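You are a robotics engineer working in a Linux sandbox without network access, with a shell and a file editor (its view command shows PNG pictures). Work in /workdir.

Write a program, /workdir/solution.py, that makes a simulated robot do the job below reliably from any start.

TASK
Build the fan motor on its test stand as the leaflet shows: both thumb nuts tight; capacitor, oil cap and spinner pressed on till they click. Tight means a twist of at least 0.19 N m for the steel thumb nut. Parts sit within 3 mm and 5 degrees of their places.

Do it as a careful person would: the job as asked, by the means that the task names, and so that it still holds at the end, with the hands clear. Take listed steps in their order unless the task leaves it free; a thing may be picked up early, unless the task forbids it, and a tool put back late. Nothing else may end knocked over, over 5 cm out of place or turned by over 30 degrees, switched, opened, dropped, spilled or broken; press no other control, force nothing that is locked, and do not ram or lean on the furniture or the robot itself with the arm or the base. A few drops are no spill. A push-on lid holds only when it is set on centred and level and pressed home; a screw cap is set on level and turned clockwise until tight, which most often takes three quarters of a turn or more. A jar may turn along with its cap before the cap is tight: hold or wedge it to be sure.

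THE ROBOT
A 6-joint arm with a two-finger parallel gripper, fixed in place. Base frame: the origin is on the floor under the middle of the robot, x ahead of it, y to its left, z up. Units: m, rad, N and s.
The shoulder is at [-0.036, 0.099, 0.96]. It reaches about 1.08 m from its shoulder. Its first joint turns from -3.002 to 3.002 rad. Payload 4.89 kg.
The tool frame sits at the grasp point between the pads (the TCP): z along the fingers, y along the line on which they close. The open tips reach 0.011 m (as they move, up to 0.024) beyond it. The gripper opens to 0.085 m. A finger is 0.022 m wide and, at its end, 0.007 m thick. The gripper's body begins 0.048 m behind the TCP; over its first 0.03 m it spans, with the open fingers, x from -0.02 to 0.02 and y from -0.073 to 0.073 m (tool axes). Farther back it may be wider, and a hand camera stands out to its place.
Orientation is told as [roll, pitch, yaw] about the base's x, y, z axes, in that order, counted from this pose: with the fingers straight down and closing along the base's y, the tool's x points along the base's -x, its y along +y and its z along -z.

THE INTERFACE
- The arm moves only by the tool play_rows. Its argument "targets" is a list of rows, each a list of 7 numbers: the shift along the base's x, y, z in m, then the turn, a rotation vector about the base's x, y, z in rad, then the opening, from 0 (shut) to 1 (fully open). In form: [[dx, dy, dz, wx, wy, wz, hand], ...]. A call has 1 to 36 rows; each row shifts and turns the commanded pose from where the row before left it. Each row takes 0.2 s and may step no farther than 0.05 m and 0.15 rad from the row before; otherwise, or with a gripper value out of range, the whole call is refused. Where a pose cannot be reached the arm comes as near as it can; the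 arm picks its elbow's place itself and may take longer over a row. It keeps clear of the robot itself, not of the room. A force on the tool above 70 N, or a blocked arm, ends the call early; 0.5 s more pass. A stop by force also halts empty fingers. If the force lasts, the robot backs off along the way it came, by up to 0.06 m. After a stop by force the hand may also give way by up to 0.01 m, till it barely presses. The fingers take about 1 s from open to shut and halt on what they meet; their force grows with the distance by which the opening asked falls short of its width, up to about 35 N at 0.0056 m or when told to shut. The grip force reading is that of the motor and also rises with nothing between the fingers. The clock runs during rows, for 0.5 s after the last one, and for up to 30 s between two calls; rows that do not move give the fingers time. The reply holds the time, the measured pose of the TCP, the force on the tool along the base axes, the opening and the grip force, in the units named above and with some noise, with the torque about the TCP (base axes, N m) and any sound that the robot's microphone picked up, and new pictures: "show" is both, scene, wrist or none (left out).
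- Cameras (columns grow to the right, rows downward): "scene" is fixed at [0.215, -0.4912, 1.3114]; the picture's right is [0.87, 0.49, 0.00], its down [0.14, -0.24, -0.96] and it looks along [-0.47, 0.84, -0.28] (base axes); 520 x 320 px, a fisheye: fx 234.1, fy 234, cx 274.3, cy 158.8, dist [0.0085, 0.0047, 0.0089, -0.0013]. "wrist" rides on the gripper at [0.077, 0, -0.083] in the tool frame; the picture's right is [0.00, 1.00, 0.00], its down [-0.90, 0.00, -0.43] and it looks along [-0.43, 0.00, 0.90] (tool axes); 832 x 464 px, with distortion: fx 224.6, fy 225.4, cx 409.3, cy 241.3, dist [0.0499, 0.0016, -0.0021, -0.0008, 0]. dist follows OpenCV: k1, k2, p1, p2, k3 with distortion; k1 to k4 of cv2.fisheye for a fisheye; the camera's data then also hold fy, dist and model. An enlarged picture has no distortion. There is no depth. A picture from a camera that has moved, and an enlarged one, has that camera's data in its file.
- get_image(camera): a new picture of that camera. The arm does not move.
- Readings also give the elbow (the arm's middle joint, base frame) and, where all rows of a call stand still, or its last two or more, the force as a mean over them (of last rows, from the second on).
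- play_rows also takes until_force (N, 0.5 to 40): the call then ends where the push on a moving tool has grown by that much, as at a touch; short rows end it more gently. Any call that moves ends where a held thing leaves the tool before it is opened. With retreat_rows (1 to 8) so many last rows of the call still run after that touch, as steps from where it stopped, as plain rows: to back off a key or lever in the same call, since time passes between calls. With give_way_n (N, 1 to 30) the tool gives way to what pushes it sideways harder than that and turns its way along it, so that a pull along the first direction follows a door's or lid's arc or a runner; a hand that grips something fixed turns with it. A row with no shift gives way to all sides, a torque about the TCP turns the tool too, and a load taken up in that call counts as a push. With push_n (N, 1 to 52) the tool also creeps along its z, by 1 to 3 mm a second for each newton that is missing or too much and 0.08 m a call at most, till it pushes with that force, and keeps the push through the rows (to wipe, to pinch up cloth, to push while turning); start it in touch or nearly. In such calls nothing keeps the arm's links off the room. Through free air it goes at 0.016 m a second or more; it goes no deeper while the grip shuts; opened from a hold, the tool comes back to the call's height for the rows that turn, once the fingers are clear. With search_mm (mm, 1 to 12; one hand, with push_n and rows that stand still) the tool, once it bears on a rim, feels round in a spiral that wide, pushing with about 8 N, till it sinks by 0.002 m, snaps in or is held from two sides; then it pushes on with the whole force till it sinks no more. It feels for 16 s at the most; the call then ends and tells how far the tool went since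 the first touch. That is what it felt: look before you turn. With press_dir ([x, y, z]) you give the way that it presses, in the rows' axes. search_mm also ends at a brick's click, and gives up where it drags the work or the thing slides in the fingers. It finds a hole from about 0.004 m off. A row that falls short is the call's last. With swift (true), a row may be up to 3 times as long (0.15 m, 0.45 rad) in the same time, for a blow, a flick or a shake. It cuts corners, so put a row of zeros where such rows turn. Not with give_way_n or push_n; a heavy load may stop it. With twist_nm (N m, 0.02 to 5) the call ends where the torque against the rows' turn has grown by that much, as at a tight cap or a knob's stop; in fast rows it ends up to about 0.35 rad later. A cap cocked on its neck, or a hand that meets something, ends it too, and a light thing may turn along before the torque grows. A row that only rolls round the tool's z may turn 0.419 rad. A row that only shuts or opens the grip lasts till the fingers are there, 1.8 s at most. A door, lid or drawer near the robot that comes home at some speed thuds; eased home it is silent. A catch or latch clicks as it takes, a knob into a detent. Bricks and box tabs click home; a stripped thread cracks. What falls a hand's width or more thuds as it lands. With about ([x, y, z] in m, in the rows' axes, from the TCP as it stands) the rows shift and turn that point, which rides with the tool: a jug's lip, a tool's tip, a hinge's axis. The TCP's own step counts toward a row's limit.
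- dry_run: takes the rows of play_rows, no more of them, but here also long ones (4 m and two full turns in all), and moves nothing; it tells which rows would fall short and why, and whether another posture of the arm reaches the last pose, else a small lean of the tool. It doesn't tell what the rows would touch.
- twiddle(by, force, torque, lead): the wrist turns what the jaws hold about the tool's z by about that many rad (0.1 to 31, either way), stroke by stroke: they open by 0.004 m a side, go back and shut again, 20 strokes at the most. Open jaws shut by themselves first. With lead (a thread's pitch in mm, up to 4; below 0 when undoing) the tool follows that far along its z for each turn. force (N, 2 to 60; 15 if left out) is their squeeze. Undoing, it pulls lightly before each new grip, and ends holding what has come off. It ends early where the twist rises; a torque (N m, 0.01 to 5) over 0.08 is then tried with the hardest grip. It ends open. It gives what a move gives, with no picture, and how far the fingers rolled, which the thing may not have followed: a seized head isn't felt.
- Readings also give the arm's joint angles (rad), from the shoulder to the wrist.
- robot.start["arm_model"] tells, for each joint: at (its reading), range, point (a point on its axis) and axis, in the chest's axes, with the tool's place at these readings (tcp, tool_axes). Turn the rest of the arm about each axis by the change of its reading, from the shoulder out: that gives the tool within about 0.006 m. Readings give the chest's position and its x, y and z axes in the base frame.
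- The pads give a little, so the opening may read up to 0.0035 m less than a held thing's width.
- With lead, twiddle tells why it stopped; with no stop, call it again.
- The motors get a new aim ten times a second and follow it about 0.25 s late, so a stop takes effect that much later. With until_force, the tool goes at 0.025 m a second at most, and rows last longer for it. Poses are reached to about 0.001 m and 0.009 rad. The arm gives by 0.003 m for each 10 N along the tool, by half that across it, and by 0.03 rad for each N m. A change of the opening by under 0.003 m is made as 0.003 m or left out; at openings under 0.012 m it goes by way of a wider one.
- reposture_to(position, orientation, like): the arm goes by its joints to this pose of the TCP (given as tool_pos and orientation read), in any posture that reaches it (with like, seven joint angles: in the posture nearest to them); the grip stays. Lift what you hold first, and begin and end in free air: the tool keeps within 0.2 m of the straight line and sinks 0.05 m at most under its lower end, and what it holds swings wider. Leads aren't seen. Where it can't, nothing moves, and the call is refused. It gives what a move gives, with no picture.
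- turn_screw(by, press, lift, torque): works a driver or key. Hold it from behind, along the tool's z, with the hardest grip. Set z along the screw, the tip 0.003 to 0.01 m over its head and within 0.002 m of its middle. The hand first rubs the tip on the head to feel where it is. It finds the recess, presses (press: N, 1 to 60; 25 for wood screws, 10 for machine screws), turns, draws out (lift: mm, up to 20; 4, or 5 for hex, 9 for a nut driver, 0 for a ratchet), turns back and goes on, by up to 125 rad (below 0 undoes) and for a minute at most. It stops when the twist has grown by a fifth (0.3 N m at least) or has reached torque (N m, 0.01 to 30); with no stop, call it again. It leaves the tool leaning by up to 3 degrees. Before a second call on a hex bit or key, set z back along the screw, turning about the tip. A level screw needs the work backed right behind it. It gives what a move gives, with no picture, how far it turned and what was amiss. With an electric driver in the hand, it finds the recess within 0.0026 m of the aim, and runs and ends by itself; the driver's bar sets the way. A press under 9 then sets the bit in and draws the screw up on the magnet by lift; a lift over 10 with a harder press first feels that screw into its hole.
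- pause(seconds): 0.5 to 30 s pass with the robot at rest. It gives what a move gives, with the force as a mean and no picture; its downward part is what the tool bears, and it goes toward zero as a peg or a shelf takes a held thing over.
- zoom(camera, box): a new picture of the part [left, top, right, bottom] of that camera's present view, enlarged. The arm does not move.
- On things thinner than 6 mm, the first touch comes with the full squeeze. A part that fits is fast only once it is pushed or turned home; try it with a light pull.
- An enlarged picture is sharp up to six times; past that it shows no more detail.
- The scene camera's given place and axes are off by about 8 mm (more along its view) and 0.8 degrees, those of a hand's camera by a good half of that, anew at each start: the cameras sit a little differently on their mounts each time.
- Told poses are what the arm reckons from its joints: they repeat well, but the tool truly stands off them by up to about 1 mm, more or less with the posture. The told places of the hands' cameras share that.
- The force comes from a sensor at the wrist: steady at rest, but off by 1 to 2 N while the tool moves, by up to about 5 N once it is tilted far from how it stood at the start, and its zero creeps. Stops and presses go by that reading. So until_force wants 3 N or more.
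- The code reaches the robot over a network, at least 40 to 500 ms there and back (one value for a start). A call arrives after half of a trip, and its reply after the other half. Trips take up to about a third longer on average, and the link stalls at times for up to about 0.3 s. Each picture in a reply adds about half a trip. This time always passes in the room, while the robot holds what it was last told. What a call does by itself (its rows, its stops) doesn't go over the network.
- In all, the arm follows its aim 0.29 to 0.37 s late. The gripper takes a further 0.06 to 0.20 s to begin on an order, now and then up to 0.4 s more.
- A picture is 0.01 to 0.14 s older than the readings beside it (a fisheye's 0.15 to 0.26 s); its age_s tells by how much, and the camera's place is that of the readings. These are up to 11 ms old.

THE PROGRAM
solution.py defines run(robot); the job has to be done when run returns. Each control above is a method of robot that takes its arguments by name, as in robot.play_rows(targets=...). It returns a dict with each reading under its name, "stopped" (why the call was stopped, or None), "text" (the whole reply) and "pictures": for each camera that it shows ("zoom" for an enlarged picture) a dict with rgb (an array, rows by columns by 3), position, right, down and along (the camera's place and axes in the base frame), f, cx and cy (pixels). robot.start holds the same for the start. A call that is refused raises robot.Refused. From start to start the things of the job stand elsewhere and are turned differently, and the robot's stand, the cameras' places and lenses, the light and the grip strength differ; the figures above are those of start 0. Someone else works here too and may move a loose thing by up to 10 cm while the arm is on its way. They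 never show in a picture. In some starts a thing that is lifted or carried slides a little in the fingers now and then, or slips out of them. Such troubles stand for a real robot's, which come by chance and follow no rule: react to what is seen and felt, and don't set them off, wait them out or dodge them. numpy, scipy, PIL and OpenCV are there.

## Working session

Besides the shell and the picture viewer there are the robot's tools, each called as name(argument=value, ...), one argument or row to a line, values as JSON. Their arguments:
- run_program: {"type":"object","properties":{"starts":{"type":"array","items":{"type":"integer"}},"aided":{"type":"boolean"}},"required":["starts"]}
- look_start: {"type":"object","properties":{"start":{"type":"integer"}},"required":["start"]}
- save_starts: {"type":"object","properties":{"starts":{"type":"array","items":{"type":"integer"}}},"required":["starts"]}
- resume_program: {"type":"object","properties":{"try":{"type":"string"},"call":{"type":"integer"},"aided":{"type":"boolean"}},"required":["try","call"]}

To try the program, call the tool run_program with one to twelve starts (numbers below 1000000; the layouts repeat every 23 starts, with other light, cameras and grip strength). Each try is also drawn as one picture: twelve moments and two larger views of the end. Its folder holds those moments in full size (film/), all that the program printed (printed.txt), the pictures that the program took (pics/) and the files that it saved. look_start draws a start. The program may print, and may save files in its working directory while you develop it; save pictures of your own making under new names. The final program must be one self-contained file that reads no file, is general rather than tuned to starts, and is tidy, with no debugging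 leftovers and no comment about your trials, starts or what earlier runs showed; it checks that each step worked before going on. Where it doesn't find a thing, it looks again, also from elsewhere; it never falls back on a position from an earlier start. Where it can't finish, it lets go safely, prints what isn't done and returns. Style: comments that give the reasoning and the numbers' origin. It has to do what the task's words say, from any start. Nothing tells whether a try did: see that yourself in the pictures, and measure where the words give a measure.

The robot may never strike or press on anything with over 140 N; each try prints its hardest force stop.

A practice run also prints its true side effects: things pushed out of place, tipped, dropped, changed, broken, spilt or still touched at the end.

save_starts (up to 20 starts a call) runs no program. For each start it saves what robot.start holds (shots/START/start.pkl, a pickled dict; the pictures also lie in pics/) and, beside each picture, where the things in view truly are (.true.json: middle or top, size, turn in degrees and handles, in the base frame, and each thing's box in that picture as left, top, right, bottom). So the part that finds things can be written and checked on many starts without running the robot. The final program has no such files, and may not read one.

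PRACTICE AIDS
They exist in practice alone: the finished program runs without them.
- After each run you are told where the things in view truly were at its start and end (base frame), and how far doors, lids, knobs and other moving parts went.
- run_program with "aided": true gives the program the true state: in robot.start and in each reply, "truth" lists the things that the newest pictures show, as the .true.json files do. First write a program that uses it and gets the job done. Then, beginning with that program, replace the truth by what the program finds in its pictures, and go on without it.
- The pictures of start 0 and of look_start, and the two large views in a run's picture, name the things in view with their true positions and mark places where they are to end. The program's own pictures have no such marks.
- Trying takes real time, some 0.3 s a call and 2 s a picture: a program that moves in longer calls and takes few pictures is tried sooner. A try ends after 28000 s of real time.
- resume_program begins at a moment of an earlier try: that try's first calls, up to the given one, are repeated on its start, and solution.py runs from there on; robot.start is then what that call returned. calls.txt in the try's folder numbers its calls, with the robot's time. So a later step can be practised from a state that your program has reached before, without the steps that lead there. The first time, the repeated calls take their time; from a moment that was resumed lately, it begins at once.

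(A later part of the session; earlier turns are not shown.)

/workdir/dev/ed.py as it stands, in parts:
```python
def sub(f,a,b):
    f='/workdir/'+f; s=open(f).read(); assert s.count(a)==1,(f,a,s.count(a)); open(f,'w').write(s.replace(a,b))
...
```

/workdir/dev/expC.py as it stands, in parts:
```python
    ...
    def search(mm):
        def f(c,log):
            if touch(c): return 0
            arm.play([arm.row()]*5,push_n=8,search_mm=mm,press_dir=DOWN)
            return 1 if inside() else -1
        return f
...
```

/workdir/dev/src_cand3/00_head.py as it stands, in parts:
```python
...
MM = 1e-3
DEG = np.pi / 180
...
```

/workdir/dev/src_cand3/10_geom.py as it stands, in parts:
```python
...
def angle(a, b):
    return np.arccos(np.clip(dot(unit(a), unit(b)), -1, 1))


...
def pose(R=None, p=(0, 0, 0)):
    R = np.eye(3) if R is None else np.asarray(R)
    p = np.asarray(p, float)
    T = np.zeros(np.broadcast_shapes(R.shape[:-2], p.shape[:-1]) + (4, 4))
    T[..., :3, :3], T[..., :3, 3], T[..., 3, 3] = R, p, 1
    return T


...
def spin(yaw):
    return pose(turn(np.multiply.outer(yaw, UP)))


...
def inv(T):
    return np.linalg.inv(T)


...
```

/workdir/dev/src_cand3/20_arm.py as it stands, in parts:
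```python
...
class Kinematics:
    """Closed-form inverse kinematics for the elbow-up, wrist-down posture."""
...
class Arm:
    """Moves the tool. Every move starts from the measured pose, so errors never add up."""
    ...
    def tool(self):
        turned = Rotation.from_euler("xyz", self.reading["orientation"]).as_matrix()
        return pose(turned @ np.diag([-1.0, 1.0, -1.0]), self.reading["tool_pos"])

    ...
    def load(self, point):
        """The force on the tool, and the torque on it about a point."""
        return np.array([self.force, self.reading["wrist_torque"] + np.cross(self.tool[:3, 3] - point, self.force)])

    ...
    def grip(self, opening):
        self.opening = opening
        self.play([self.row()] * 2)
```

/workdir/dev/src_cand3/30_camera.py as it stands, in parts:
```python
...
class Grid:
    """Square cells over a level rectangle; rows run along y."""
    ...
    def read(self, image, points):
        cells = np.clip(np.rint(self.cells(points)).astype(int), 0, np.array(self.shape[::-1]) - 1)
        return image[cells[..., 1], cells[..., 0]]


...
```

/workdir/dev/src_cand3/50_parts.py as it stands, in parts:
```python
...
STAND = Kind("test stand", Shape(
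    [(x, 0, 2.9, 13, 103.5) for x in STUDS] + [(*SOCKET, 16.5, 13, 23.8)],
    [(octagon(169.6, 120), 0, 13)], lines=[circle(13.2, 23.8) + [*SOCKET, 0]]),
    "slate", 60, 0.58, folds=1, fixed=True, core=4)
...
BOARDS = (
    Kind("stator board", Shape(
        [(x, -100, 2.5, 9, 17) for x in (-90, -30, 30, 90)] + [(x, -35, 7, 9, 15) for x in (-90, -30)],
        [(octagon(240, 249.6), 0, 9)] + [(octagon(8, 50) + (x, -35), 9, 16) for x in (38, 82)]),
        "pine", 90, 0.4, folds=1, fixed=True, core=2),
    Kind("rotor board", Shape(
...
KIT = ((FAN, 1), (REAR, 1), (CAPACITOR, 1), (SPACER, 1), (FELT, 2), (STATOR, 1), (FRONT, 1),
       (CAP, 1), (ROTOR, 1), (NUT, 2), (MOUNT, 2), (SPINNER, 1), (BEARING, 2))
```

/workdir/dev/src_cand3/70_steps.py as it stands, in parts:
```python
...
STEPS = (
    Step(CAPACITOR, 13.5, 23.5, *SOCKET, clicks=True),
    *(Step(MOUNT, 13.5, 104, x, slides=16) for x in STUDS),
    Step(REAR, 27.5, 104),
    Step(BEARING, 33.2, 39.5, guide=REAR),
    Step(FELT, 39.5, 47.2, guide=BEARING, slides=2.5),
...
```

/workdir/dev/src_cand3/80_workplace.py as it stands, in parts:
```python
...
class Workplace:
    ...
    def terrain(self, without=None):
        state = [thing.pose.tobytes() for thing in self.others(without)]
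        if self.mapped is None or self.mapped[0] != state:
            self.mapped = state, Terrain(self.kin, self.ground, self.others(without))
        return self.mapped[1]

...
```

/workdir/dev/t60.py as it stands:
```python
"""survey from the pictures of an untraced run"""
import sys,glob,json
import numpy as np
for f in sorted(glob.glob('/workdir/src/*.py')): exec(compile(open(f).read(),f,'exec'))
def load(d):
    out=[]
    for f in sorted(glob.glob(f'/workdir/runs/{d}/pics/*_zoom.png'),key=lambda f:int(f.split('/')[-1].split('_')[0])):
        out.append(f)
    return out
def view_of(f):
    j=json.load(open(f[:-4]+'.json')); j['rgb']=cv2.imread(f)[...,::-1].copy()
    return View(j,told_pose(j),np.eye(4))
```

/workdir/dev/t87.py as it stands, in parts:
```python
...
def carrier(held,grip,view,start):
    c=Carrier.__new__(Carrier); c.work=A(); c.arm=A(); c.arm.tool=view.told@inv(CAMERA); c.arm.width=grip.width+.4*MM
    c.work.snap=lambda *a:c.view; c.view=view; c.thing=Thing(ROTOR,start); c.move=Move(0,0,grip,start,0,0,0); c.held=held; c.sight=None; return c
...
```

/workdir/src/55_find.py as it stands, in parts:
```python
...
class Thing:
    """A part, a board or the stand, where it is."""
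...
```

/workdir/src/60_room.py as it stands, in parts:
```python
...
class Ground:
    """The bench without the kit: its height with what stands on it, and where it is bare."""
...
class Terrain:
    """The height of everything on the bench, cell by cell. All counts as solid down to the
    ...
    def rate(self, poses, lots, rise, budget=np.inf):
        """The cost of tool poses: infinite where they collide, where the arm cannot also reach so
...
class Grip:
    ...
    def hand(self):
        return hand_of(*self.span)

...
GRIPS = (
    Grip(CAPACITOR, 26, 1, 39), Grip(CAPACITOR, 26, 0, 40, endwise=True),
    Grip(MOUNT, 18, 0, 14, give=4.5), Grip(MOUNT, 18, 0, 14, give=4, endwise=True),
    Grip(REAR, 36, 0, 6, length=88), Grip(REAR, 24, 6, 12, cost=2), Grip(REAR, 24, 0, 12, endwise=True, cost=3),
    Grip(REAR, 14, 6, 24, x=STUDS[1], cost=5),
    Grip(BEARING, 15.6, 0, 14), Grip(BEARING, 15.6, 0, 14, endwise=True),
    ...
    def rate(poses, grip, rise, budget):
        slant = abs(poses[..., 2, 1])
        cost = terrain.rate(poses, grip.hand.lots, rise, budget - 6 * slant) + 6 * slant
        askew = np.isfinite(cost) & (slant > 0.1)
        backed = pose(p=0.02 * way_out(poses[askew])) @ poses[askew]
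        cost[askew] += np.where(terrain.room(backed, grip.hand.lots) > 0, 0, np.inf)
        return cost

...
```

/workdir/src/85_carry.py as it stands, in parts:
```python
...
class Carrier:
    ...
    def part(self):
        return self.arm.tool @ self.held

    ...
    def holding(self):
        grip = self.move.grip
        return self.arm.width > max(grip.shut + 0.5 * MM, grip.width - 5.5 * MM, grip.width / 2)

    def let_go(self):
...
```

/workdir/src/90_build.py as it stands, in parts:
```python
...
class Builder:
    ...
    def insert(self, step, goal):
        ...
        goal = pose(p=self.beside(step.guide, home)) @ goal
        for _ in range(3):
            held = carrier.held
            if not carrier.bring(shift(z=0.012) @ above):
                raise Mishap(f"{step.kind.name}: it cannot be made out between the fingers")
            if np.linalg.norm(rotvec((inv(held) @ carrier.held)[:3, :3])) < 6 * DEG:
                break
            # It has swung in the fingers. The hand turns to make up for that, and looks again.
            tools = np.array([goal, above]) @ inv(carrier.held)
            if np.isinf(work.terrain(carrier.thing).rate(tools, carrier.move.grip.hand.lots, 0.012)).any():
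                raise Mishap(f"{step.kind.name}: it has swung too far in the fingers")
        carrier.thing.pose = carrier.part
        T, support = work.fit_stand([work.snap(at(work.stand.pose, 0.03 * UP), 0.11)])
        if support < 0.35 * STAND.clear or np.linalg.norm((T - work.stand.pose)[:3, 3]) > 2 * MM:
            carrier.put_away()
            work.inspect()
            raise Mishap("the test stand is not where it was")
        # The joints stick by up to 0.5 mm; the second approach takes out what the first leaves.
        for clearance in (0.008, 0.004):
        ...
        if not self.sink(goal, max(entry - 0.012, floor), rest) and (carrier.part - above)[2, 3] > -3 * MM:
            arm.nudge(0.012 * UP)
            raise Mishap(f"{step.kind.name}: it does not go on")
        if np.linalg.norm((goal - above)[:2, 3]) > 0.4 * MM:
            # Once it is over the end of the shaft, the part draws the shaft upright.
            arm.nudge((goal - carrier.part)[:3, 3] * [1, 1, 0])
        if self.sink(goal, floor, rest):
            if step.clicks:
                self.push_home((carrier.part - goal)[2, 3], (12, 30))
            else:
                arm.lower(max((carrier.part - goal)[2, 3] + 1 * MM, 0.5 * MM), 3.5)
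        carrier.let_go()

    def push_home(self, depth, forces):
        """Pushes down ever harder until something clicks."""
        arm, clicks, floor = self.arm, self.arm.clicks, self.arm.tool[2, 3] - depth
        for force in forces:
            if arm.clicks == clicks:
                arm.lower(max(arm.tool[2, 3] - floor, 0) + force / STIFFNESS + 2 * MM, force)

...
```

```bash
cd /workdir && ./tr.sh 046_start2111 14 14; python3 - <<'EOF'
import pickle,glob,re
s,l=pickle.load(open('runs/046_start2111/log.pkl','rb'))
for i in range(905,913):
    n,kw,r=l[i]; print(i+1,n,{k:(len(v),v[0]) if k=='targets' else v for k,v in kw.items()},r.get('tool_pos'),r.get('force'),r.get('width'),r.get('stopped'))
print(l[909][2]['text'])
import collections
D=collections.defaultdict(list)
for f in glob.glob('runs/0[234]*/trace.txt'):
    if int(f[5:8])<28: continue
    for x in open(f):
        m=re.search(r'take c\S+ w(\S+)/(\S+) ff(\d+)',x)
        if m and m[1] in('18.0','28.0','14.0'): D[m[1]].append((float(m[2]),int(m[3])))
for k,v in D.items(): print(k,sorted(v)[:14],sorted(v)[-3:],len(v))
EOF
grep -h "held thing left" runs/0[234]*/trace.txt | cut -c1-110 | tail -40
```

```text
STEP 14 oil cap at call 879
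 #885 confirm oil cap True s0.76 [582. 303.05 767.31] tilt25.8 yaw5.1 |[0.6 0.6 0.] tilt 26 (est 26)
 #892 hold still- s0.84/0.84 moved [-0.25 0.14 -0.05] [-0.05 -0.1 0.07] |[1. 1.4 -0.1] tilt 26 (est 26)
 #893 take c5.6 w34.3/33.1 ff38 phi6 pick20 place6 goal [0. 0. 90.3] tilt0.0 yaw165.0 last look s0.88
 #896 hold still0.11 s0.72/0.74 moved [0.12 0.01 -3.69] [-0.11 0.71 0.06] |[-0.1 1. 0.4] tilt 1 (est 1)
 #903 t1928 u3.5 [1.09 -0.37 99.02] F [-0.8 -0.4 1.7] Tz0.01 w33.1 T14
 #904 t1930 u3.5 [1.28 -0.42 98.92] F [-0.4 -0.3 1.9] Tz0.01 w33.1 T6
 #905 t1931 push_=4.9 [0.42 0.59 98.82] F [-0.9 -1.2 4.6] Tz0.01 w33.1 
 #907 t1935 push_=4.9 [0.51 0.9 96.22] F [-0.9 0. 0.9] Tz0.00 w33.1  (x3)
 #909 t1940 u12 [0.61 0.15 88.92] F [-1.8 -4.7 9.9] Tz0.01 w33.1 
 #910 t1942 u30 [-1.66 0.09 88.91] F [-1.4 -1.9 0.5] Tz0.01 w33.1 stopped in row 8: the force on the tool passed its limit at 70 N (the 
 #919 fit_stand v2 s0.66 [-1.15 0.37 0.] tilt0.0 yaw-0.0
 #919 fit_rotor tip [-0.52 0.17 150.07] s0.54 |[-0.3 1.2 -0.1] tilt 1 (est 1)
 #919 seat oil cap 1.5 s0.80 [-0.6 0.08 91.84] tilt0.3 yaw165.0 |[-0.4 0.6 -0.4] tilt 0 (est 0)
 #924 t1970 u12 [-0.83 0.07 107.29] F [-1.6 -1.4 12.9] Tz-0.01 w11.5 heard: snap 
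 #925 press
 #932 fit_rotor tip [-0.77 0.09 148.95] s0.48 |[-0.2 1.3 1.] tilt 0 (est 1)
 #932 seat oil cap 0.0 s0.79 [-0.75 0.03 90.3] tilt0.2 yaw165.0 |[-1.1 0.7 0.2] tilt 0 (est 0)
 #932 fit DONE oil cap t1982 mem329
906 play_rows {'targets': (5, [-0.0004637437749115284, -0.0001623961706417744, 0.0, 0.0, 0.0, 0.0, 0.0]), 'push_n': 4.9, 'press_dir': [0.0, 0.0, -1.0]} [0.5276, 0.652, 0.8842] [-1.4, -0.2, 5.0] 0.0331 None
907 play_rows {'targets': (5, [0.0004558067856154929, 0.00019448038679377758, 0.0, 0.0, 0.0, 0.0, 0.0]), 'push_n': 4.9, 'press_dir': [0.0, 0.0, -1.0]} [0.5285, 0.6534, 0.8818] [-0.9, 0.0, 0.9] 0.0331 None
908 play_rows {'targets': (5, [-0.0, -0.0, -0.000784540858561789, 0.0, 0.0, 0.0, 0.0]), 'until_force': 3.5} [0.5288, 0.6532, 0.8776] [-0.8, 0.0, 0.2] 0.0331 None
909 play_rows {'targets': (9, [-0.0, -0.0, -0.0007645110032945631, 0.0, 0.0, 0.0, 0.0]), 'until_force': 12} [0.5279, 0.6531, 0.8745] [-1.8, -4.7, 9.9] 0.0331 None
910 play_rows {'targets': (13, [-0.0, -0.0, -0.0007611336032388664, 0.0, 0.0, 0.0, 0.0]), 'until_force': 30} [0.5275, 0.6551, 0.8745] [-1.4, -1.9, 0.5] 0.0331 stopped in row 8: the force on the tool passed its limit at 70 N (the readings are from after the stop); the commanded pose is now the measured one
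911 play_rows {'targets': (2, [0.0, 0.0, 0.0, 0.0, 0.0, 0.0, 0.48474178403755863])} [0.5275, 0.6551, 0.875] [-0.8, -0.2, 0.6] 0.0418 None
912 play_rows {'targets': (4, [5.975783422174086e-05, 6.8149048237931e-07, 0.006666398801546736, -3.9043288466363524e-11, -4.3895625721386445e-10, -4.913357843489846e-09, 0.48474178403755863])} [0.5281, 0.6553, 0.8954] [-0.9, -0.1, 0.7] 0.0418 None
913 play_rows {'targets': (5, [0.0, 0.0, 0.0223669356763202, -5.9426883350563756e-18, 6.481276555711586e-18, 1.070746521344096e-16, 0.48474178403755863])} [0.528, 0.6553, 0.9852] [-0.7, 0.0, 0.3] 0.0418 None
clock: 1942.0
tool_pos: [0.5275, 0.6551, 0.8745]
orientation: [0.011, 0.089, 1.583]
force: [-1.4, -1.9, 0.5]
wrist_torque: [-0.07, -0.14, 0.01]
width: 0.0331
finger_force: 38.2
joint angles: [0.801, 0.904, 0.0, 0.925, 1.758, 1.627, -0.78]
elbow: [0.2881, 0.245, 1.2231]
joints allow a turn about the tool's z of: [3.84, -2.269]
chest position: [-0.0001, -0.0, 0.96]
chest axes: [[1.0, 0.0, 0.0], [0.0, 1.0, 0.0], [0.0, 0.0, 1.0]]
stops so far: 1, the hardest at 70 N
stopped in row 8: the force on the tool passed its limit at 70 N (the readings are from after the stop); the commanded pose is now the measured one
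18.0 [(14.1, 0), (15.1, 12), (15.2, 10), (15.5, 10), (15.5, 11), (15.6, 6), (15.6, 6), (15.6, 7), (15.6, 7), (15.6, 7), (15.6, 8), (15.6, 8), (15.6, 8), (15.6, 9)] [(18.0, 12), (18.0, 15), (18.1, 16)] 87
28.0 [(25.2, 8), (25.2, 8), (25.3, 7), (25.5, 6), (25.5, 8), (25.5, 9), (25.6, 6), (25.6, 6), (25.6, 6), (25.6, 6), (25.6, 6), (25.6, 6), (25.6, 6), (25.6, 6)] [(26.5, 7), (26.5, 8), (26.9, 6)] 58
14.0 [(12.7, 11), (14.0, 33), (14.0, 34), (14.0, 34), (14.0, 34)] [(14.0, 34), (14.0, 34), (14.0, 34)] 5
    #812 t1827 [  14.94 -210.85  161.57] F [-0.3  0.3 -0.1] Tz-0.03 w0.0 heard: thud stopped in row 6: the hel
    #237 t498 [ 49.49 -88.6  131.89] F [-0.5 -0.3 -0.2] Tz0.01 w0.0 heard: thud stopped in row 10: the held th
    #267 t543 until=15 [346.91 -59.21  25.82] F [-0.4  0.1  0. ] Tz0.01 w23.5 stopped in row 4: the held thing
    #369 t714 until=3.5 [-0.5   0.26 43.54] F [-0.8  0.   0.6] Tz0.00 w23.5 stopped in row 10: the held thing 
    #278 t624 [-216.82  -98.57  117.13] F [-0.6 -1.1 -0.1] Tz0.02 w0.0 stopped in row 4: the held thing left t
    #544 t1288 [ 76.33 -19.86 176.56] F [ 0.8 -0.7 -0.5] Tz-0.01 w0.0 heard: thud stopped in row 12: the held 
    #1023 t2548 [-233.14  -72.57  161.72] F [ 1.3 -0.9 -0.3] Tz-0.02 w0.0 heard: thud stopped in row 6: the he
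    #573 t1207 [ -84.85 -319.21  153.06] F [0.6 0.1 1.2] Tz-0.01 w0.0 stopped in row 5: the held thing left th
    #232 t486 [  40.34 -115.76  111.47] F [-0.5 -0.1  0.2] Tz0.01 w0.0 heard: thud stopped in row 4: the held 
    #527 t1065 [163.16 250.45 140.43] F [-0.6 -0.2 -0.4] Tz0.01 w0.0 stopped in row 5: the held thing left the
    #821 t1697 until=15 [-195.14  262.48   46.17] F [ 0.  -0.4 -0.8] Tz-0.03 w22.8 stopped in row 8: the held 
    #197 t390 [  30.27 -169.61  131.69] F [ 0.   1.  -1.1] Tz-0.02 w0.0 stopped in row 5: the held thing left 
    #299 t596 until=15 [  56.43 -183.58   40.67] F [ 1.1  0.6 -0.7] Tz0.01 w0.0 stopped in row 6: the held thi
    #405 t771 [-241.89  400.08  128.68] F [-0.4  1.1 -0.2] Tz-0.07 w13.1 heard: thud, thud stopped in row 5: t
    #255 t513 until=3.5 [35.2  -0.11 79.77] F [ 0.   0.3 -0.1] Tz0.00 w12.8 stopped in row 13: the held thing 
    #526 t1078 until=15 [  86.4  -123.85   38.42] F [ 0.7  0.2 -1. ] Tz-0.02 w0.0 stopped in row 8: the held t
    #984 t1962 [145.6  101.42 176.05] F [0.  0.1 0.2] Tz-0.03 w0.0 heard: thud stopped in row 7: the held thin
    #293 t566 [  36.54 -108.09  118.52] F [-0.1  0.  -0.3] Tz0.00 w23.6 heard: thud stopped in row 10: the hel
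    #488 t928 [102.39 503.83  66.1 ] F [-0.9  0.3  0. ] Tz0.00 w0.0 stopped in row 21: the held thing left the
    #432 t955 until=15 [209.39 -42.74  29.19] F [ 0.1 -0.6 -0.4] Tz0.00 w0.0 stopped in row 5: the held thing 
    #763 t1759 [ -19.44 -232.83  162.14] F [-0.3  0.   0.8] Tz0.03 w0.0 stopped in row 7: the held thing left 
    #108 t220 [ 63.93 -40.02  40.74] F [-1.3  0.9  2.7] Tz0.15 w0.0 heard: snap stopped in row 4: the held thi
    #77 t171 [-298.85  161.11  157.44] F [-1.4 -0.1 -1.2] Tz-0.11 w0.0 stopped in row 6: the held thing left t
    #824 t1674 [ 18.76 -88.53 162.14] F [-0.8  0.2 -0.5] Tz0.01 w0.0 heard: thud stopped in row 6: the held th
    #938 t1883 until=15 [ 306.7  -285.72   37.54] F [-0.4  0.5 -1.1] Tz0.01 w0.0 stopped in row 8: the held th
    #280 t568 [141.05 -93.92 124.32] F [ 0.4 -0.4 -0.9] Tz0.01 w17.9 stopped in row 5: the held thing left the
    #420 t842 [ 294.87 -118.27  146.37] F [-0.8 -0.8 -1.6] Tz0.02 w0.0 stopped in row 5: the held thing left t
    #420 t844 [ 294.64 -115.04  146.72] F [-0.5 -0.2 -0.5] Tz0.03 w0.0 stopped in row 5: the held thing left t
    #457 t923 [ -0.72  -0.16 162.43] F [-0.9 -0.4 -1. ] Tz0.04 w0.0 stopped in row 26: the held thing left the
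    #582 t1024 [-10.39 -33.74 161.79] F [ 1.3 -1.1  0.1] Tz-0.04 w0.0 heard: thud stopped in row 6: the held t
    #725 t1274 until=15 [-190.93 -119.22   25.56] F [ 0.7 -0.6 -0.5] Tz-0.06 w0.0 stopped in row 6: the held t
    #761 t1330 [-190.76 -119.59  116.62] F [ 0.8 -0.5 -0.1] Tz-0.05 w0.0 stopped in row 5: the held thing left
    #92 t181 until=15 [147.04  33.27  35.08] F [ 0.3  0.3 -0.7] Tz0.01 w0.0 stopped in row 6: the held thing l
    #181 t369 [ 224.66 -231.94  115.6 ] F [-0.8 -0.2 -1.4] Tz-0.05 w14.1 heard: thud stopped in row 5: the hel
    #77 t163 [128.83   9.18 142.18] F [ 0.1  0.5 -0.6] Tz0.00 w0.0 heard: thud stopped in row 16: the held thi
    #338 t696 [-207.06  -56.8   125.31] F [ 0.7 -0.1  0.5] Tz-0.01 w15.8 stopped in row 5: the held thing left
```

```bash
cd /workdir && export OMP_NUM_THREADS=1 && python3 - <<'EOF'
import pickle,glob,collections,numpy as np
D=collections.defaultdict(list)
for f in glob.glob('runs/0[24][0689]_*/log.pkl'):
    if int(f[5:8])<28: continue
    s,l=pickle.load(open(f,'rb'))
    for n,kw,r in l:
        if n!='play_rows': continue
        o=round(kw['targets'][-1][6]*85.2,1)
        if o in (13.5,24.0,10.0): D[o].append((round(r['width']*1e3,1),r['finger_force']))
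for k,v in D.items():
    v=np.array(v); print(k,len(v))
    for lo in np.arange(k-2,k+3,.3):
        m=(v[:,0]>=lo-.01)&(v[:,0]<lo+.29)
        if m.any(): print('   %.1f n%d ff %.1f..%.1f'%(lo,m.sum(),v[m,1].min(),v[m,1].max()))
EOF
```

```text
13.5 890
   12.7 n1 ff 0.1..0.1
   13.0 n5 ff 0.0..0.1
   13.6 n2 ff 0.0..0.1
   13.9 n17 ff 0.0..0.1
   15.1 n14 ff 7.1..12.5
   15.4 n91 ff 6.2..10.0
   15.7 n58 ff 5.6..13.1
   16.0 n89 ff 5.4..11.9
   16.3 n101 ff 7.2..13.8
24.0 898
   23.5 n2 ff 0.1..0.2
   23.8 n2 ff 0.0..0.0
   24.4 n1 ff 0.0..0.0
   25.0 n44 ff 4.3..8.8
   25.3 n101 ff 4.1..8.7
   25.6 n224 ff 3.9..8.6
   25.9 n357 ff 3.0..8.3
   26.2 n101 ff 4.6..9.8
   26.5 n55 ff 5.8..8.1
   26.8 n10 ff 5.8..8.1
10.0 7
   12.5 n7 ff 11.0..11.3
```

```bash
cd /workdir && export OMP_NUM_THREADS=1 OPENBLAS_NUM_THREADS=1 && python3 - <<'EOF'
exec(open('/workdir/dev/ed.py').read())
sub('src/85_carry.py','''        grip = self.move.grip
        return self.arm.width > max(grip.shut + 0.5 * MM, grip.width - 5.5 * MM, grip.width / 2)
''','''        """Even felt pushes the pads back with 3 N; empty fingers at rest read none, unless they are shut."""
        width = self.move.grip.width
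        return self.arm.width > max(width - 5.5 * MM, width / 2) and self.arm.reading["finger_force"] > 1

    def has_room(self, *poses):
        """Whether the hand can bring the part to these poses as it now sits between the fingers."""
        tools = np.array(poses) @ inv(self.held)
        return np.isfinite(self.work.terrain(self.thing).rate(tools, self.move.grip.hand.lots, 0.012)).all()
''')
sub('src/90_build.py','''            tools = np.array([goal, above]) @ inv(carrier.held)
            if np.isinf(work.terrain(carrier.thing).rate(tools, carrier.move.grip.hand.lots, 0.012)).any():
''','''            if not carrier.has_room(above, goal):
''')
sub('src/90_build.py','''                self.push_home((carrier.part - goal)[2, 3], (12, 30))
''','''                # If the part has slid, the fingers may meet the motor first; it is then pressed from above.
                self.push_home((carrier.part - goal)[2, 3], (12, 30) if carrier.has_room(goal) else (12,))
''')
EOF
awk 'length>120' src/*.py; cat > dev/t89.py <<'EOF'
"""has_room at the goal for click parts in traced runs"""
exec(open('/workdir/dev/t60.py').read())
import pickle,os
K={k.name:k for k in (STAND,*BOARDS,*(k for k,_ in KIT))}
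for d in sys.argv[1:]:
    H=pickle.load(open(f'{d}/holds.pkl','rb')); s,log=pickle.load(open(f'{d}/log.pkl','rb')); kin=Kinematics(s); out=[]
    g=Ground.__new__(Ground); g.grid=Grid.__new__(Grid); g.level,g.grid.__dict__,g.bare,g.top=pickle.load(open(f'{d}/ground.pkl','rb'))
    for k in (0,14,16):
        st=pickle.load(open(f'{d}/state{k}.pkl','rb')); step=STEPS[k]
        things=[Thing(K[n],T) for n,T,_,_ in st['things'] if K[n] is not step.kind]; ter=Terrain(kin,g,things)
        h=[h for h in H if GRIPS[h['grip']].kind is step.kind][-1]; r=[e[2] for e in log[h['call']:] if e[1].get('until_force')==12][0]
        a=Arm.__new__(Arm); a.reading=r; part=a.tool@h['post']; home=things[0].pose@step.place
        goal=min(home@spin(np.arange(24)*15*DEG),key=lambda T:angle(T[:3,0],part[:3,0]))
        out.append('%s %.1f'%(step.kind.name,ter.rate((goal@inv(h['post']))[None],GRIPS[h['grip']].hand.lots,.012)[0]))
    print(d,out)
EOF
python3 dev/t89.py runs/046_* runs/040_start1012 runs/040_start1023 runs/040_start2008 runs/040_start2063 runs/040_start2090 runs/029_start44 runs/029_start63
```

```text
runs/046_start1046 ['capacitor 1.4', 'oil cap 4.0', 'spinner 0.0']
runs/046_start2017 ['capacitor 1.9', 'oil cap 4.0', 'spinner 0.8']
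runs/046_start2035 ['capacitor 1.1', 'oil cap 4.0', 'spinner 0.1']
runs/046_start2104 ['capacitor 1.2', 'oil cap 4.0', 'spinner 0.9']
runs/046_start2111 ['capacitor 1.7', 'oil cap 4.2', 'spinner 0.3']
runs/046_start2114 ['capacitor 1.4', 'oil cap 4.0', 'spinner 0.0']
runs/040_start1012 ['capacitor 2.5', 'oil cap 4.0', 'spinner 0.8']
runs/040_start1023 ['capacitor 2.2', 'oil cap 4.0', 'spinner 0.5']
runs/040_start2008 ['capacitor 2.1', 'oil cap 4.0', 'spinner 0.1']
runs/040_start2063 ['capacitor 2.1', 'oil cap 4.0', 'spinner 0.6']
runs/040_start2090 ['capacitor 1.9', 'oil cap 4.0', 'spinner 0.1']
runs/029_start44 ['capacitor 1.4', 'oil cap 4.0', 'spinner 0.1']
runs/029_start63 ['capacitor 1.6', 'oil cap 4.0', 'spinner 0.0']
```

```bash
cd /workdir && ls && cat src/90_build.py
```

```text
__pycache__
build.sh
dev
pics
runs
shots
solution.py
src
start0
tab.py
tr.sh
trace.txt
# ------------------------------------------------------------------- building

DOWN = [0.0, 0.0, -1.0]
TIGHT = 0.21    # N m: the 0.19 asked for, and the noise of the wrist's sensor


class Builder:
    """Fits the parts, one step at a time."""

    def __init__(self, robot):
        self.work = Workplace(robot)
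        self.arm, self.carrier = self.work.arm, Carrier(self.work)

    def feel(self, rest):
        """Rubs the part round a spiral with a push of 4 N, till it sinks or is held from the side;
        tells whether it did. rest is the force that the wrist reads in free air."""
        arm, start = self.arm, self.arm.tool[:3, 3]
        # Steps and turns are 0.5 mm apart, the play of the closest fits, out to 3 mm.
        sweep = np.sqrt(4 * np.pi * np.arange(111))
        steps = np.diff(0.5 * MM * sweep[:, None] / (2 * np.pi) * heading(sweep), axis=0)
        for lot in np.split(steps, 22):
            # The robot's push goes by the wrist's reading, from which it takes off the part's weight.
            arm.play([arm.row(step) for step in lot], push_n=float(4 + max(rest[2], -0.5)), press_dir=DOWN)
            self.carrier.check()
            if start[2] - arm.tool[2, 3] > 1.2 * MM or np.linalg.norm((arm.force - rest)[:2]) > 5:
                return True
        return False

    def sink(self, goal, height, rest):
        """Lowers the part to a height above its goal, feeling for the way where it meets a rim.
        Tells whether it got there."""
        def left():
            return (self.carrier.part - goal)[2, 3] - height

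        arm, searches = self.arm, 0
        while left() > 2.5 * MM:
            before = left()
            aside = (arm.force - rest) * [1, 1, 0]
            if np.linalg.norm(aside) > 2.5:
                arm.play([arm.row(aside / STIFFNESS)])
            arm.lower(before + 1 * MM, 3.5)
            self.carrier.check()
            if before - left() < 1 * MM:
                searches += 1
                if searches > 4 or not self.feel(rest):
                    return False
        return True

    def beside(self, kind, home):
        """How far beside a place the top of the uppermost fitted part of a kind was seen:
        the play of all the fits below it adds up to a millimetre and more."""
        tops = [at(thing.pose, kind.shape.height * UP) for thing in self.work.things
                if thing.fitted and thing.kind is kind]
        return (max(tops, key=lambda top: top[2]) - home[:3, 3]) * [1, 1, 0] if tops else np.zeros(3)

    def insert(self, step, goal):
        """Threads the part on and lets go of it."""
        arm, work, carrier = self.arm, self.work, self.carrier
        home = work.stand.pose @ step.place
        entry = step.rise - (goal - home)[2, 3]
        above = pose(p=self.beside(ROTOR if step.on_shaft else step.guide, home) + entry * UP) @ goal
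        goal = pose(p=self.beside(step.guide, home)) @ goal
        for _ in range(3):
            held = carrier.held
            if not carrier.bring(shift(z=0.012) @ above):
                raise Mishap(f"{step.kind.name}: it cannot be made out between the fingers")
            if np.linalg.norm(rotvec((inv(held) @ carrier.held)[:3, :3])) < 6 * DEG:
                break
            # It has swung in the fingers. The hand turns to make up for that, and looks again.
            if not carrier.has_room(above, goal):
                raise Mishap(f"{step.kind.name}: it has swung too far in the fingers")
        carrier.thing.pose = carrier.part
        T, support = work.fit_stand([work.snap(at(work.stand.pose, 0.03 * UP), 0.11)])
        if support < 0.35 * STAND.clear or np.linalg.norm((T - work.stand.pose)[:3, 3]) > 2 * MM:
            carrier.put_away()
            work.inspect()
            raise Mishap("the test stand is not where it was")
        # The joints stick by up to 0.5 mm; the second approach takes out what the first leaves.
        for clearance in (0.008, 0.004):
            carrier.carry([shift(z=clearance) @ above @ inv(carrier.held)], 0.002, until_force=4)
        # A catch begins to resist up to 3 mm above home.
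        rest, floor = arm.force, 3 * MM * step.clicks
        if not self.sink(goal, max(entry - 0.012, floor), rest) and (carrier.part - above)[2, 3] > -3 * MM:
            arm.nudge(0.012 * UP)
            raise Mishap(f"{step.kind.name}: it does not go on")
        if np.linalg.norm((goal - above)[:2, 3]) > 0.4 * MM:
            # Once it is over the end of the shaft, the part draws the shaft upright.
            arm.nudge((goal - carrier.part)[:3, 3] * [1, 1, 0])
        if self.sink(goal, floor, rest):
            if step.clicks:
                # If the part has slid, the fingers may meet the motor first; it is then pressed from above.
                self.push_home((carrier.part - goal)[2, 3], (12, 30) if carrier.has_room(goal) else (12,))
            else:
                arm.lower(max((carrier.part - goal)[2, 3] + 1 * MM, 0.5 * MM), 3.5)
        carrier.let_go()

    def push_home(self, depth, forces):
        """Pushes down ever harder until something clicks."""
        arm, clicks, floor = self.arm, self.arm.clicks, self.arm.tool[2, 3] - depth
        for force in forces:
            if arm.clicks == clicks:
                arm.lower(max(arm.tool[2, 3] - floor, 0) + force / STIFFNESS + 2 * MM, force)

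    def press(self, thing, height, forces):
        """Presses a part down by a height with the finger tips, 12 mm apart: astride stud or shaft."""
        arm, work = self.arm, self.work
        # A leaning hand presses with the lower edge of its tips, 11 mm from their middle.
        tips = [pose(turn([0, np.pi + lean, 0])) @ shift(11 * MM * np.sign(lean), 0, -tip_reach(0))
                for lean in np.arange(-40, 41, 10) * DEG]
        tops = thing.pose @ spin(np.arange(24) * 15 * DEG) @ shift(z=thing.kind.shape.height)
        poses = (tops[:, None] @ np.array(tips)).reshape(-1, 4, 4)
        # Room is judged with the fingers a little wider, as they need no margin toward the shaft.
        cost = work.terrain(thing).rate(shift(z=-height) @ poses, hand_of(16, 16).lots, height + 0.02)
        if np.isfinite(cost).any():
            work.travel(shift(z=0.01) @ poses[cost.argmin()], 12 * MM)
            arm.lower(0.012, 3.5)
            self.push_home(height, forces)
            arm.nudge(0.02 * UP)

    def stroke(self, nut, home):
        """The tool poses of the best clockwise stroke that shaft, stack and reach leave room for.

        The nut's rim has twelve flats and closing pads turn it to the nearest, so a stroke is
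        a whole number of flats, in four rows each.
        """
        grasps, costs = (v[:480] for v in NUT_GRIP.grasps)
        poses = home @ spin(-np.arange(48) * 7.5 * DEG)[:, None] @ grasps
        rates = self.work.terrain(nut).rate(poses, NUT_GRIP.hand.lots, 0.02) + costs
        strokes = []
        for count in (5, 9, 13, 17):
            worst = np.max([np.roll(rates, -k, 0) for k in range(count)], 0) + 40 / count
            first, k = np.unravel_index(worst.argmin(), worst.shape)
            strokes.append((worst[first, k], np.roll(poses[:, k], -first, 0)[:count]))
        cost, poses = min(strokes, key=lambda stroke: stroke[0])
        if not np.isfinite(cost):
            raise Trouble("there is no room to turn the thumb nut")
        return poses

    def screw(self, nut, step, height):
        """Runs a nut down from a height; tells whether it has twice borne the twist asked for.

        The wrist's zero shifts by 0.1 N m as a leaning hand swings round, so the twist is read at
        rest: as what the torque falls by when the fingers open at the end of a stroke.
        """
        arm, home = self.arm, self.work.stand.pose @ step.place
        poses, stiff, proofs = self.stroke(nut, home), 0, 0
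        self.work.travel(shift(z=0.025) @ poses[0], NUT_GRIP.opening)
        arm.follow(poses[0], step=0.004, until_force=6)
        # The thread's pitch is 1 mm; three turns more leave room for strokes that slip.
        for _ in range(int((height / MM + 3) * 48 / (len(poses) - 1))):
            free = arm.force
            arm.grip(NUT_GRIP.shut)
            pull = arm.force - free
            if abs(arm.width - NUT_GRIP.width) > 3 * MM:
                break
            # On a tight nut the pads slip over the rim's corners, which limits the twist. It peaks
            # once for each flat, so from then on the strokes end at changing places.
            stroke = poses[:len(poses) - stiff % 4]
            went = arm.play(arm.rows(stroke[1:], stroke[0]))
            loaded = arm.load(home[:3, 3])
            arm.grip(NUT_GRIP.opening)
            force, torque = loaded - arm.load(home[:3, 3])
            if torque[2] >= TIGHT:
                proofs += 1
                print(f"the {nut.kind.name} bears a twist of {torque[2]:.2f} N m")
            elif stiff or proofs or torque[2] > TIGHT / 3:
                stiff += 1
            if proofs == 2 or not went:
                break
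            # The stud's pull on the shut fingers tells which way the stroke is off centre.
            poses = pose(p=0.4 * (pull + force) * [1, 1, 0] / STIFFNESS) @ poses
            arm.play(arm.rows(poses[len(stroke) - 2::-1], stroke[-1]) + [arm.row()])
        arm.grip(NUT_GRIP.opening)
        arm.nudge(0.025 * UP)
        return proofs == 2

    def seat(self, thing, step):
        """Looks at the motor. Tells how far above its place a part sits, or None if it is
        beside the place, askew or not to be seen."""
        kind, work = thing.kind, self.work
        views = work.inspect(step.place[2, 3])
        homes = work.stand.pose @ step.place @ (spin(np.arange(24) * 15 * DEG) if kind is FAN else likenesses(kind))
        home = min(homes, key=lambda T: angle(T[:3, 0], thing.pose[:3, 0]))
        hiding = screens(home[:3, 3], 0.06, work.others(thing))

        def on_axis(views):
            starts = home @ pose(p=np.outer(np.arange(0, step.turns + 4 * MM, 3 * MM), UP))
            fits = [work.fit_rotor(views, thing)] if kind is ROTOR else [Thing(kind, *fit_edges(
                kind.shape, T, views, 3 * MM, play_of(kind.shape, T, T[:3, 3], 2 * MM * np.eye(3), 2 * DEG * np.eye(3)),
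                hiding)) for T in starts]
            return max(fits, key=lambda fit: fit.support)

        best = on_axis(views)
        if best.support < 0.8 * kind.clear:
            views = work.look(at(home, kind.core + step.rise / 3 * UP), kind.shape.radius + 0.015 + step.rise / 2,
                              0.22, 3, thing)
            best, search = on_axis(views), work.quest(views, kind, thing)
            for height in np.arange(0, step.rise + 0.01, 0.01):
                rival = search.match(kind, at(home, kind.core + height * UP), [(0, 45 * DEG)], views)
                if rival and rival.support > max(best.support + 0.05, 0.7 * kind.clear):
                    best = rival
        if best.support < 0.55 * kind.clear:
            return None
        thing.pose, thing.support = best.pose, best.support
        off = inv(home) @ best.pose
        askew = max(angle(off[:3, 2], UP), np.arcsin(abs(off[1, 0])) if kind.folds == 2 else 0)
        return off[2, 3] if np.hypot(*off[:2, 3]) < 3.5 * MM and askew < 6 * DEG else None

    def finish(self, thing, step, clicks):
        """Screws or presses home a part that lies at its place, and checks it. Tells whether it
        is home; if not, it has to be taken anew. clicks is their count before the step."""
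        fast = False
        for tries in range(4):
            height = self.seat(thing, step)
            fast = fast or step.clicks and self.arm.clicks > clicks
            if height is None or height > step.turns + 0.02:
                break
            # Heights are seen to about 1 mm.
            if abs(height) < 2 * MM and (fast or not (step.turns or step.clicks)):
                return True
            if tries == 3 and abs(height) < 1.2 * MM:
                print(f"the {step.kind.name} is at its place, but nothing has shown that it is fast")
                return True
            if step.turns and tries < 3:
                fast = self.screw(thing, step, max(height, 0))
            elif step.clicks and tries < 3:
                self.press(thing, max(height, 0), (12, 30, 40))
            elif not step.kind.folds and tries == 0:
                self.press(thing, max(height, 0), (6,))
            else:
                break
        if fast:
            raise Trouble(f"the {step.kind.name} is fast, but not seen at its place")
        return False

    def in_the_way(self, thing):
        """Whether a loose part lies within 3 mm of where stator or capacitor will come down."""
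        x, y, _ = apply(inv(self.work.stand.pose), thing.skin).T / MM
        return ((abs(x) < 46) & (abs(y) < 32) | (np.hypot(x - SOCKET[0], y - SOCKET[1]) < 16)).any()

    def clear_stand(self):
        """Lays aside the loose parts that would otherwise be built in."""
        for thing in filter(self.in_the_way, self.work.loose()):
            shunned = []
            for _ in range(5):
                with suppress(Mishap):
                    self.carrier.put_away()
                    thing = self.work.track(thing)
                    terrain = self.work.terrain(thing)
                    move = self.in_the_way(thing) and best_move(
                        terrain, thing, stopovers(terrain, thing), 0.03, shunned)
                    if not move:
                        break
                    shunned.append(move.pick)
                    self.carrier.take(thing, move)
                    self.carrier.set_down(move.goal)

    def planned(self, thing, step, shunned=()):
        work = self.work
        return plan(work.terrain(thing), thing, step.goals(work.stand.pose), step.rise - step.turns + 0.008, shunned)

    def choose(self, step):
        """The loose part that is easiest to fit in a step."""
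        def effort(thing):
            move, arrives = self.planned(thing, step)
            return move.cost + 10 * (not arrives) if move else np.inf

        loose = self.work.loose(step.kind) or [self.work.seek(step.kind)]
        return min(loose, key=effort) if len(loose) > 1 else loose[0]

    def convey(self, thing, step, shunned):
        """Takes a part to its place, or to a stopover on the way. A grasp that fails is shunned."""
        move, arrives = self.planned(thing, step, shunned)
        if move is None:
            raise Trouble(f"the {step.kind.name} cannot be gripped where it lies")
        tilt, thing.relaid = thing.tilt, False
        try:
            self.carrier.take(thing, move)
            if arrives:
                self.insert(step, move.goal)
            else:
                self.carrier.set_down(move.goal)
                thing.relaid = thing.tilt > max(tilt - 20 * DEG, 50 * DEG)
        except Mishap:
            shunned.append(move.pick)
            raise

    def fit(self, step):
        """Does one step. Every round starts from what is seen, so it also mends what went wrong
        in the round before; even a part that slipped out may have fallen into its place."""
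        thing, shunned, clicks = self.choose(step), [], self.arm.clicks
        for _ in range(16):
            try:
                self.carrier.put_away()
                place = at(self.work.stand.pose, step.place[:3, 3])
                if np.linalg.norm((thing.centre - place)[:2]) < 0.05 and self.finish(thing, step, clicks):
                    thing.fitted = True
                    return
                thing = self.work.track(thing)
                self.convey(thing, step, shunned)
            except Mishap as mishap:
                print(f"{mishap}; trying again")
        raise Trouble(f"the {step.kind.name} could not be fitted")

    def withdraw(self):
        """Puts down what the hand holds and takes it well clear of the work."""
        for _ in range(3):
            with suppress(Mishap, self.arm.robot.Refused):
                self.carrier.put_away()
                azimuth = self.arm.kin.azimuth(self.work.stand.centre)
                self.work.travel(pose(tool_axes(azimuth), self.work.spot(0.55, azimuth) + 0.3 * UP))
                return


def run(robot):
    builder, done = Builder(robot), 0
    try:
        builder.work.survey()
        builder.work.take_stock()
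        builder.work.inspect()
        builder.clear_stand()
        for step in STEPS:
            builder.fit(step)
            done += 1
            print(f"{step.kind.name} fitted")
    except (Trouble, Mishap, robot.Refused) as trouble:
        print(f"stopped: {trouble}. Not done: " + ", ".join(step.kind.name for step in STEPS[done:]))
    finally:
        # Before the survey is done, the hand is empty and high above the bench.
        if builder.work.ground:
            builder.withdraw()
```

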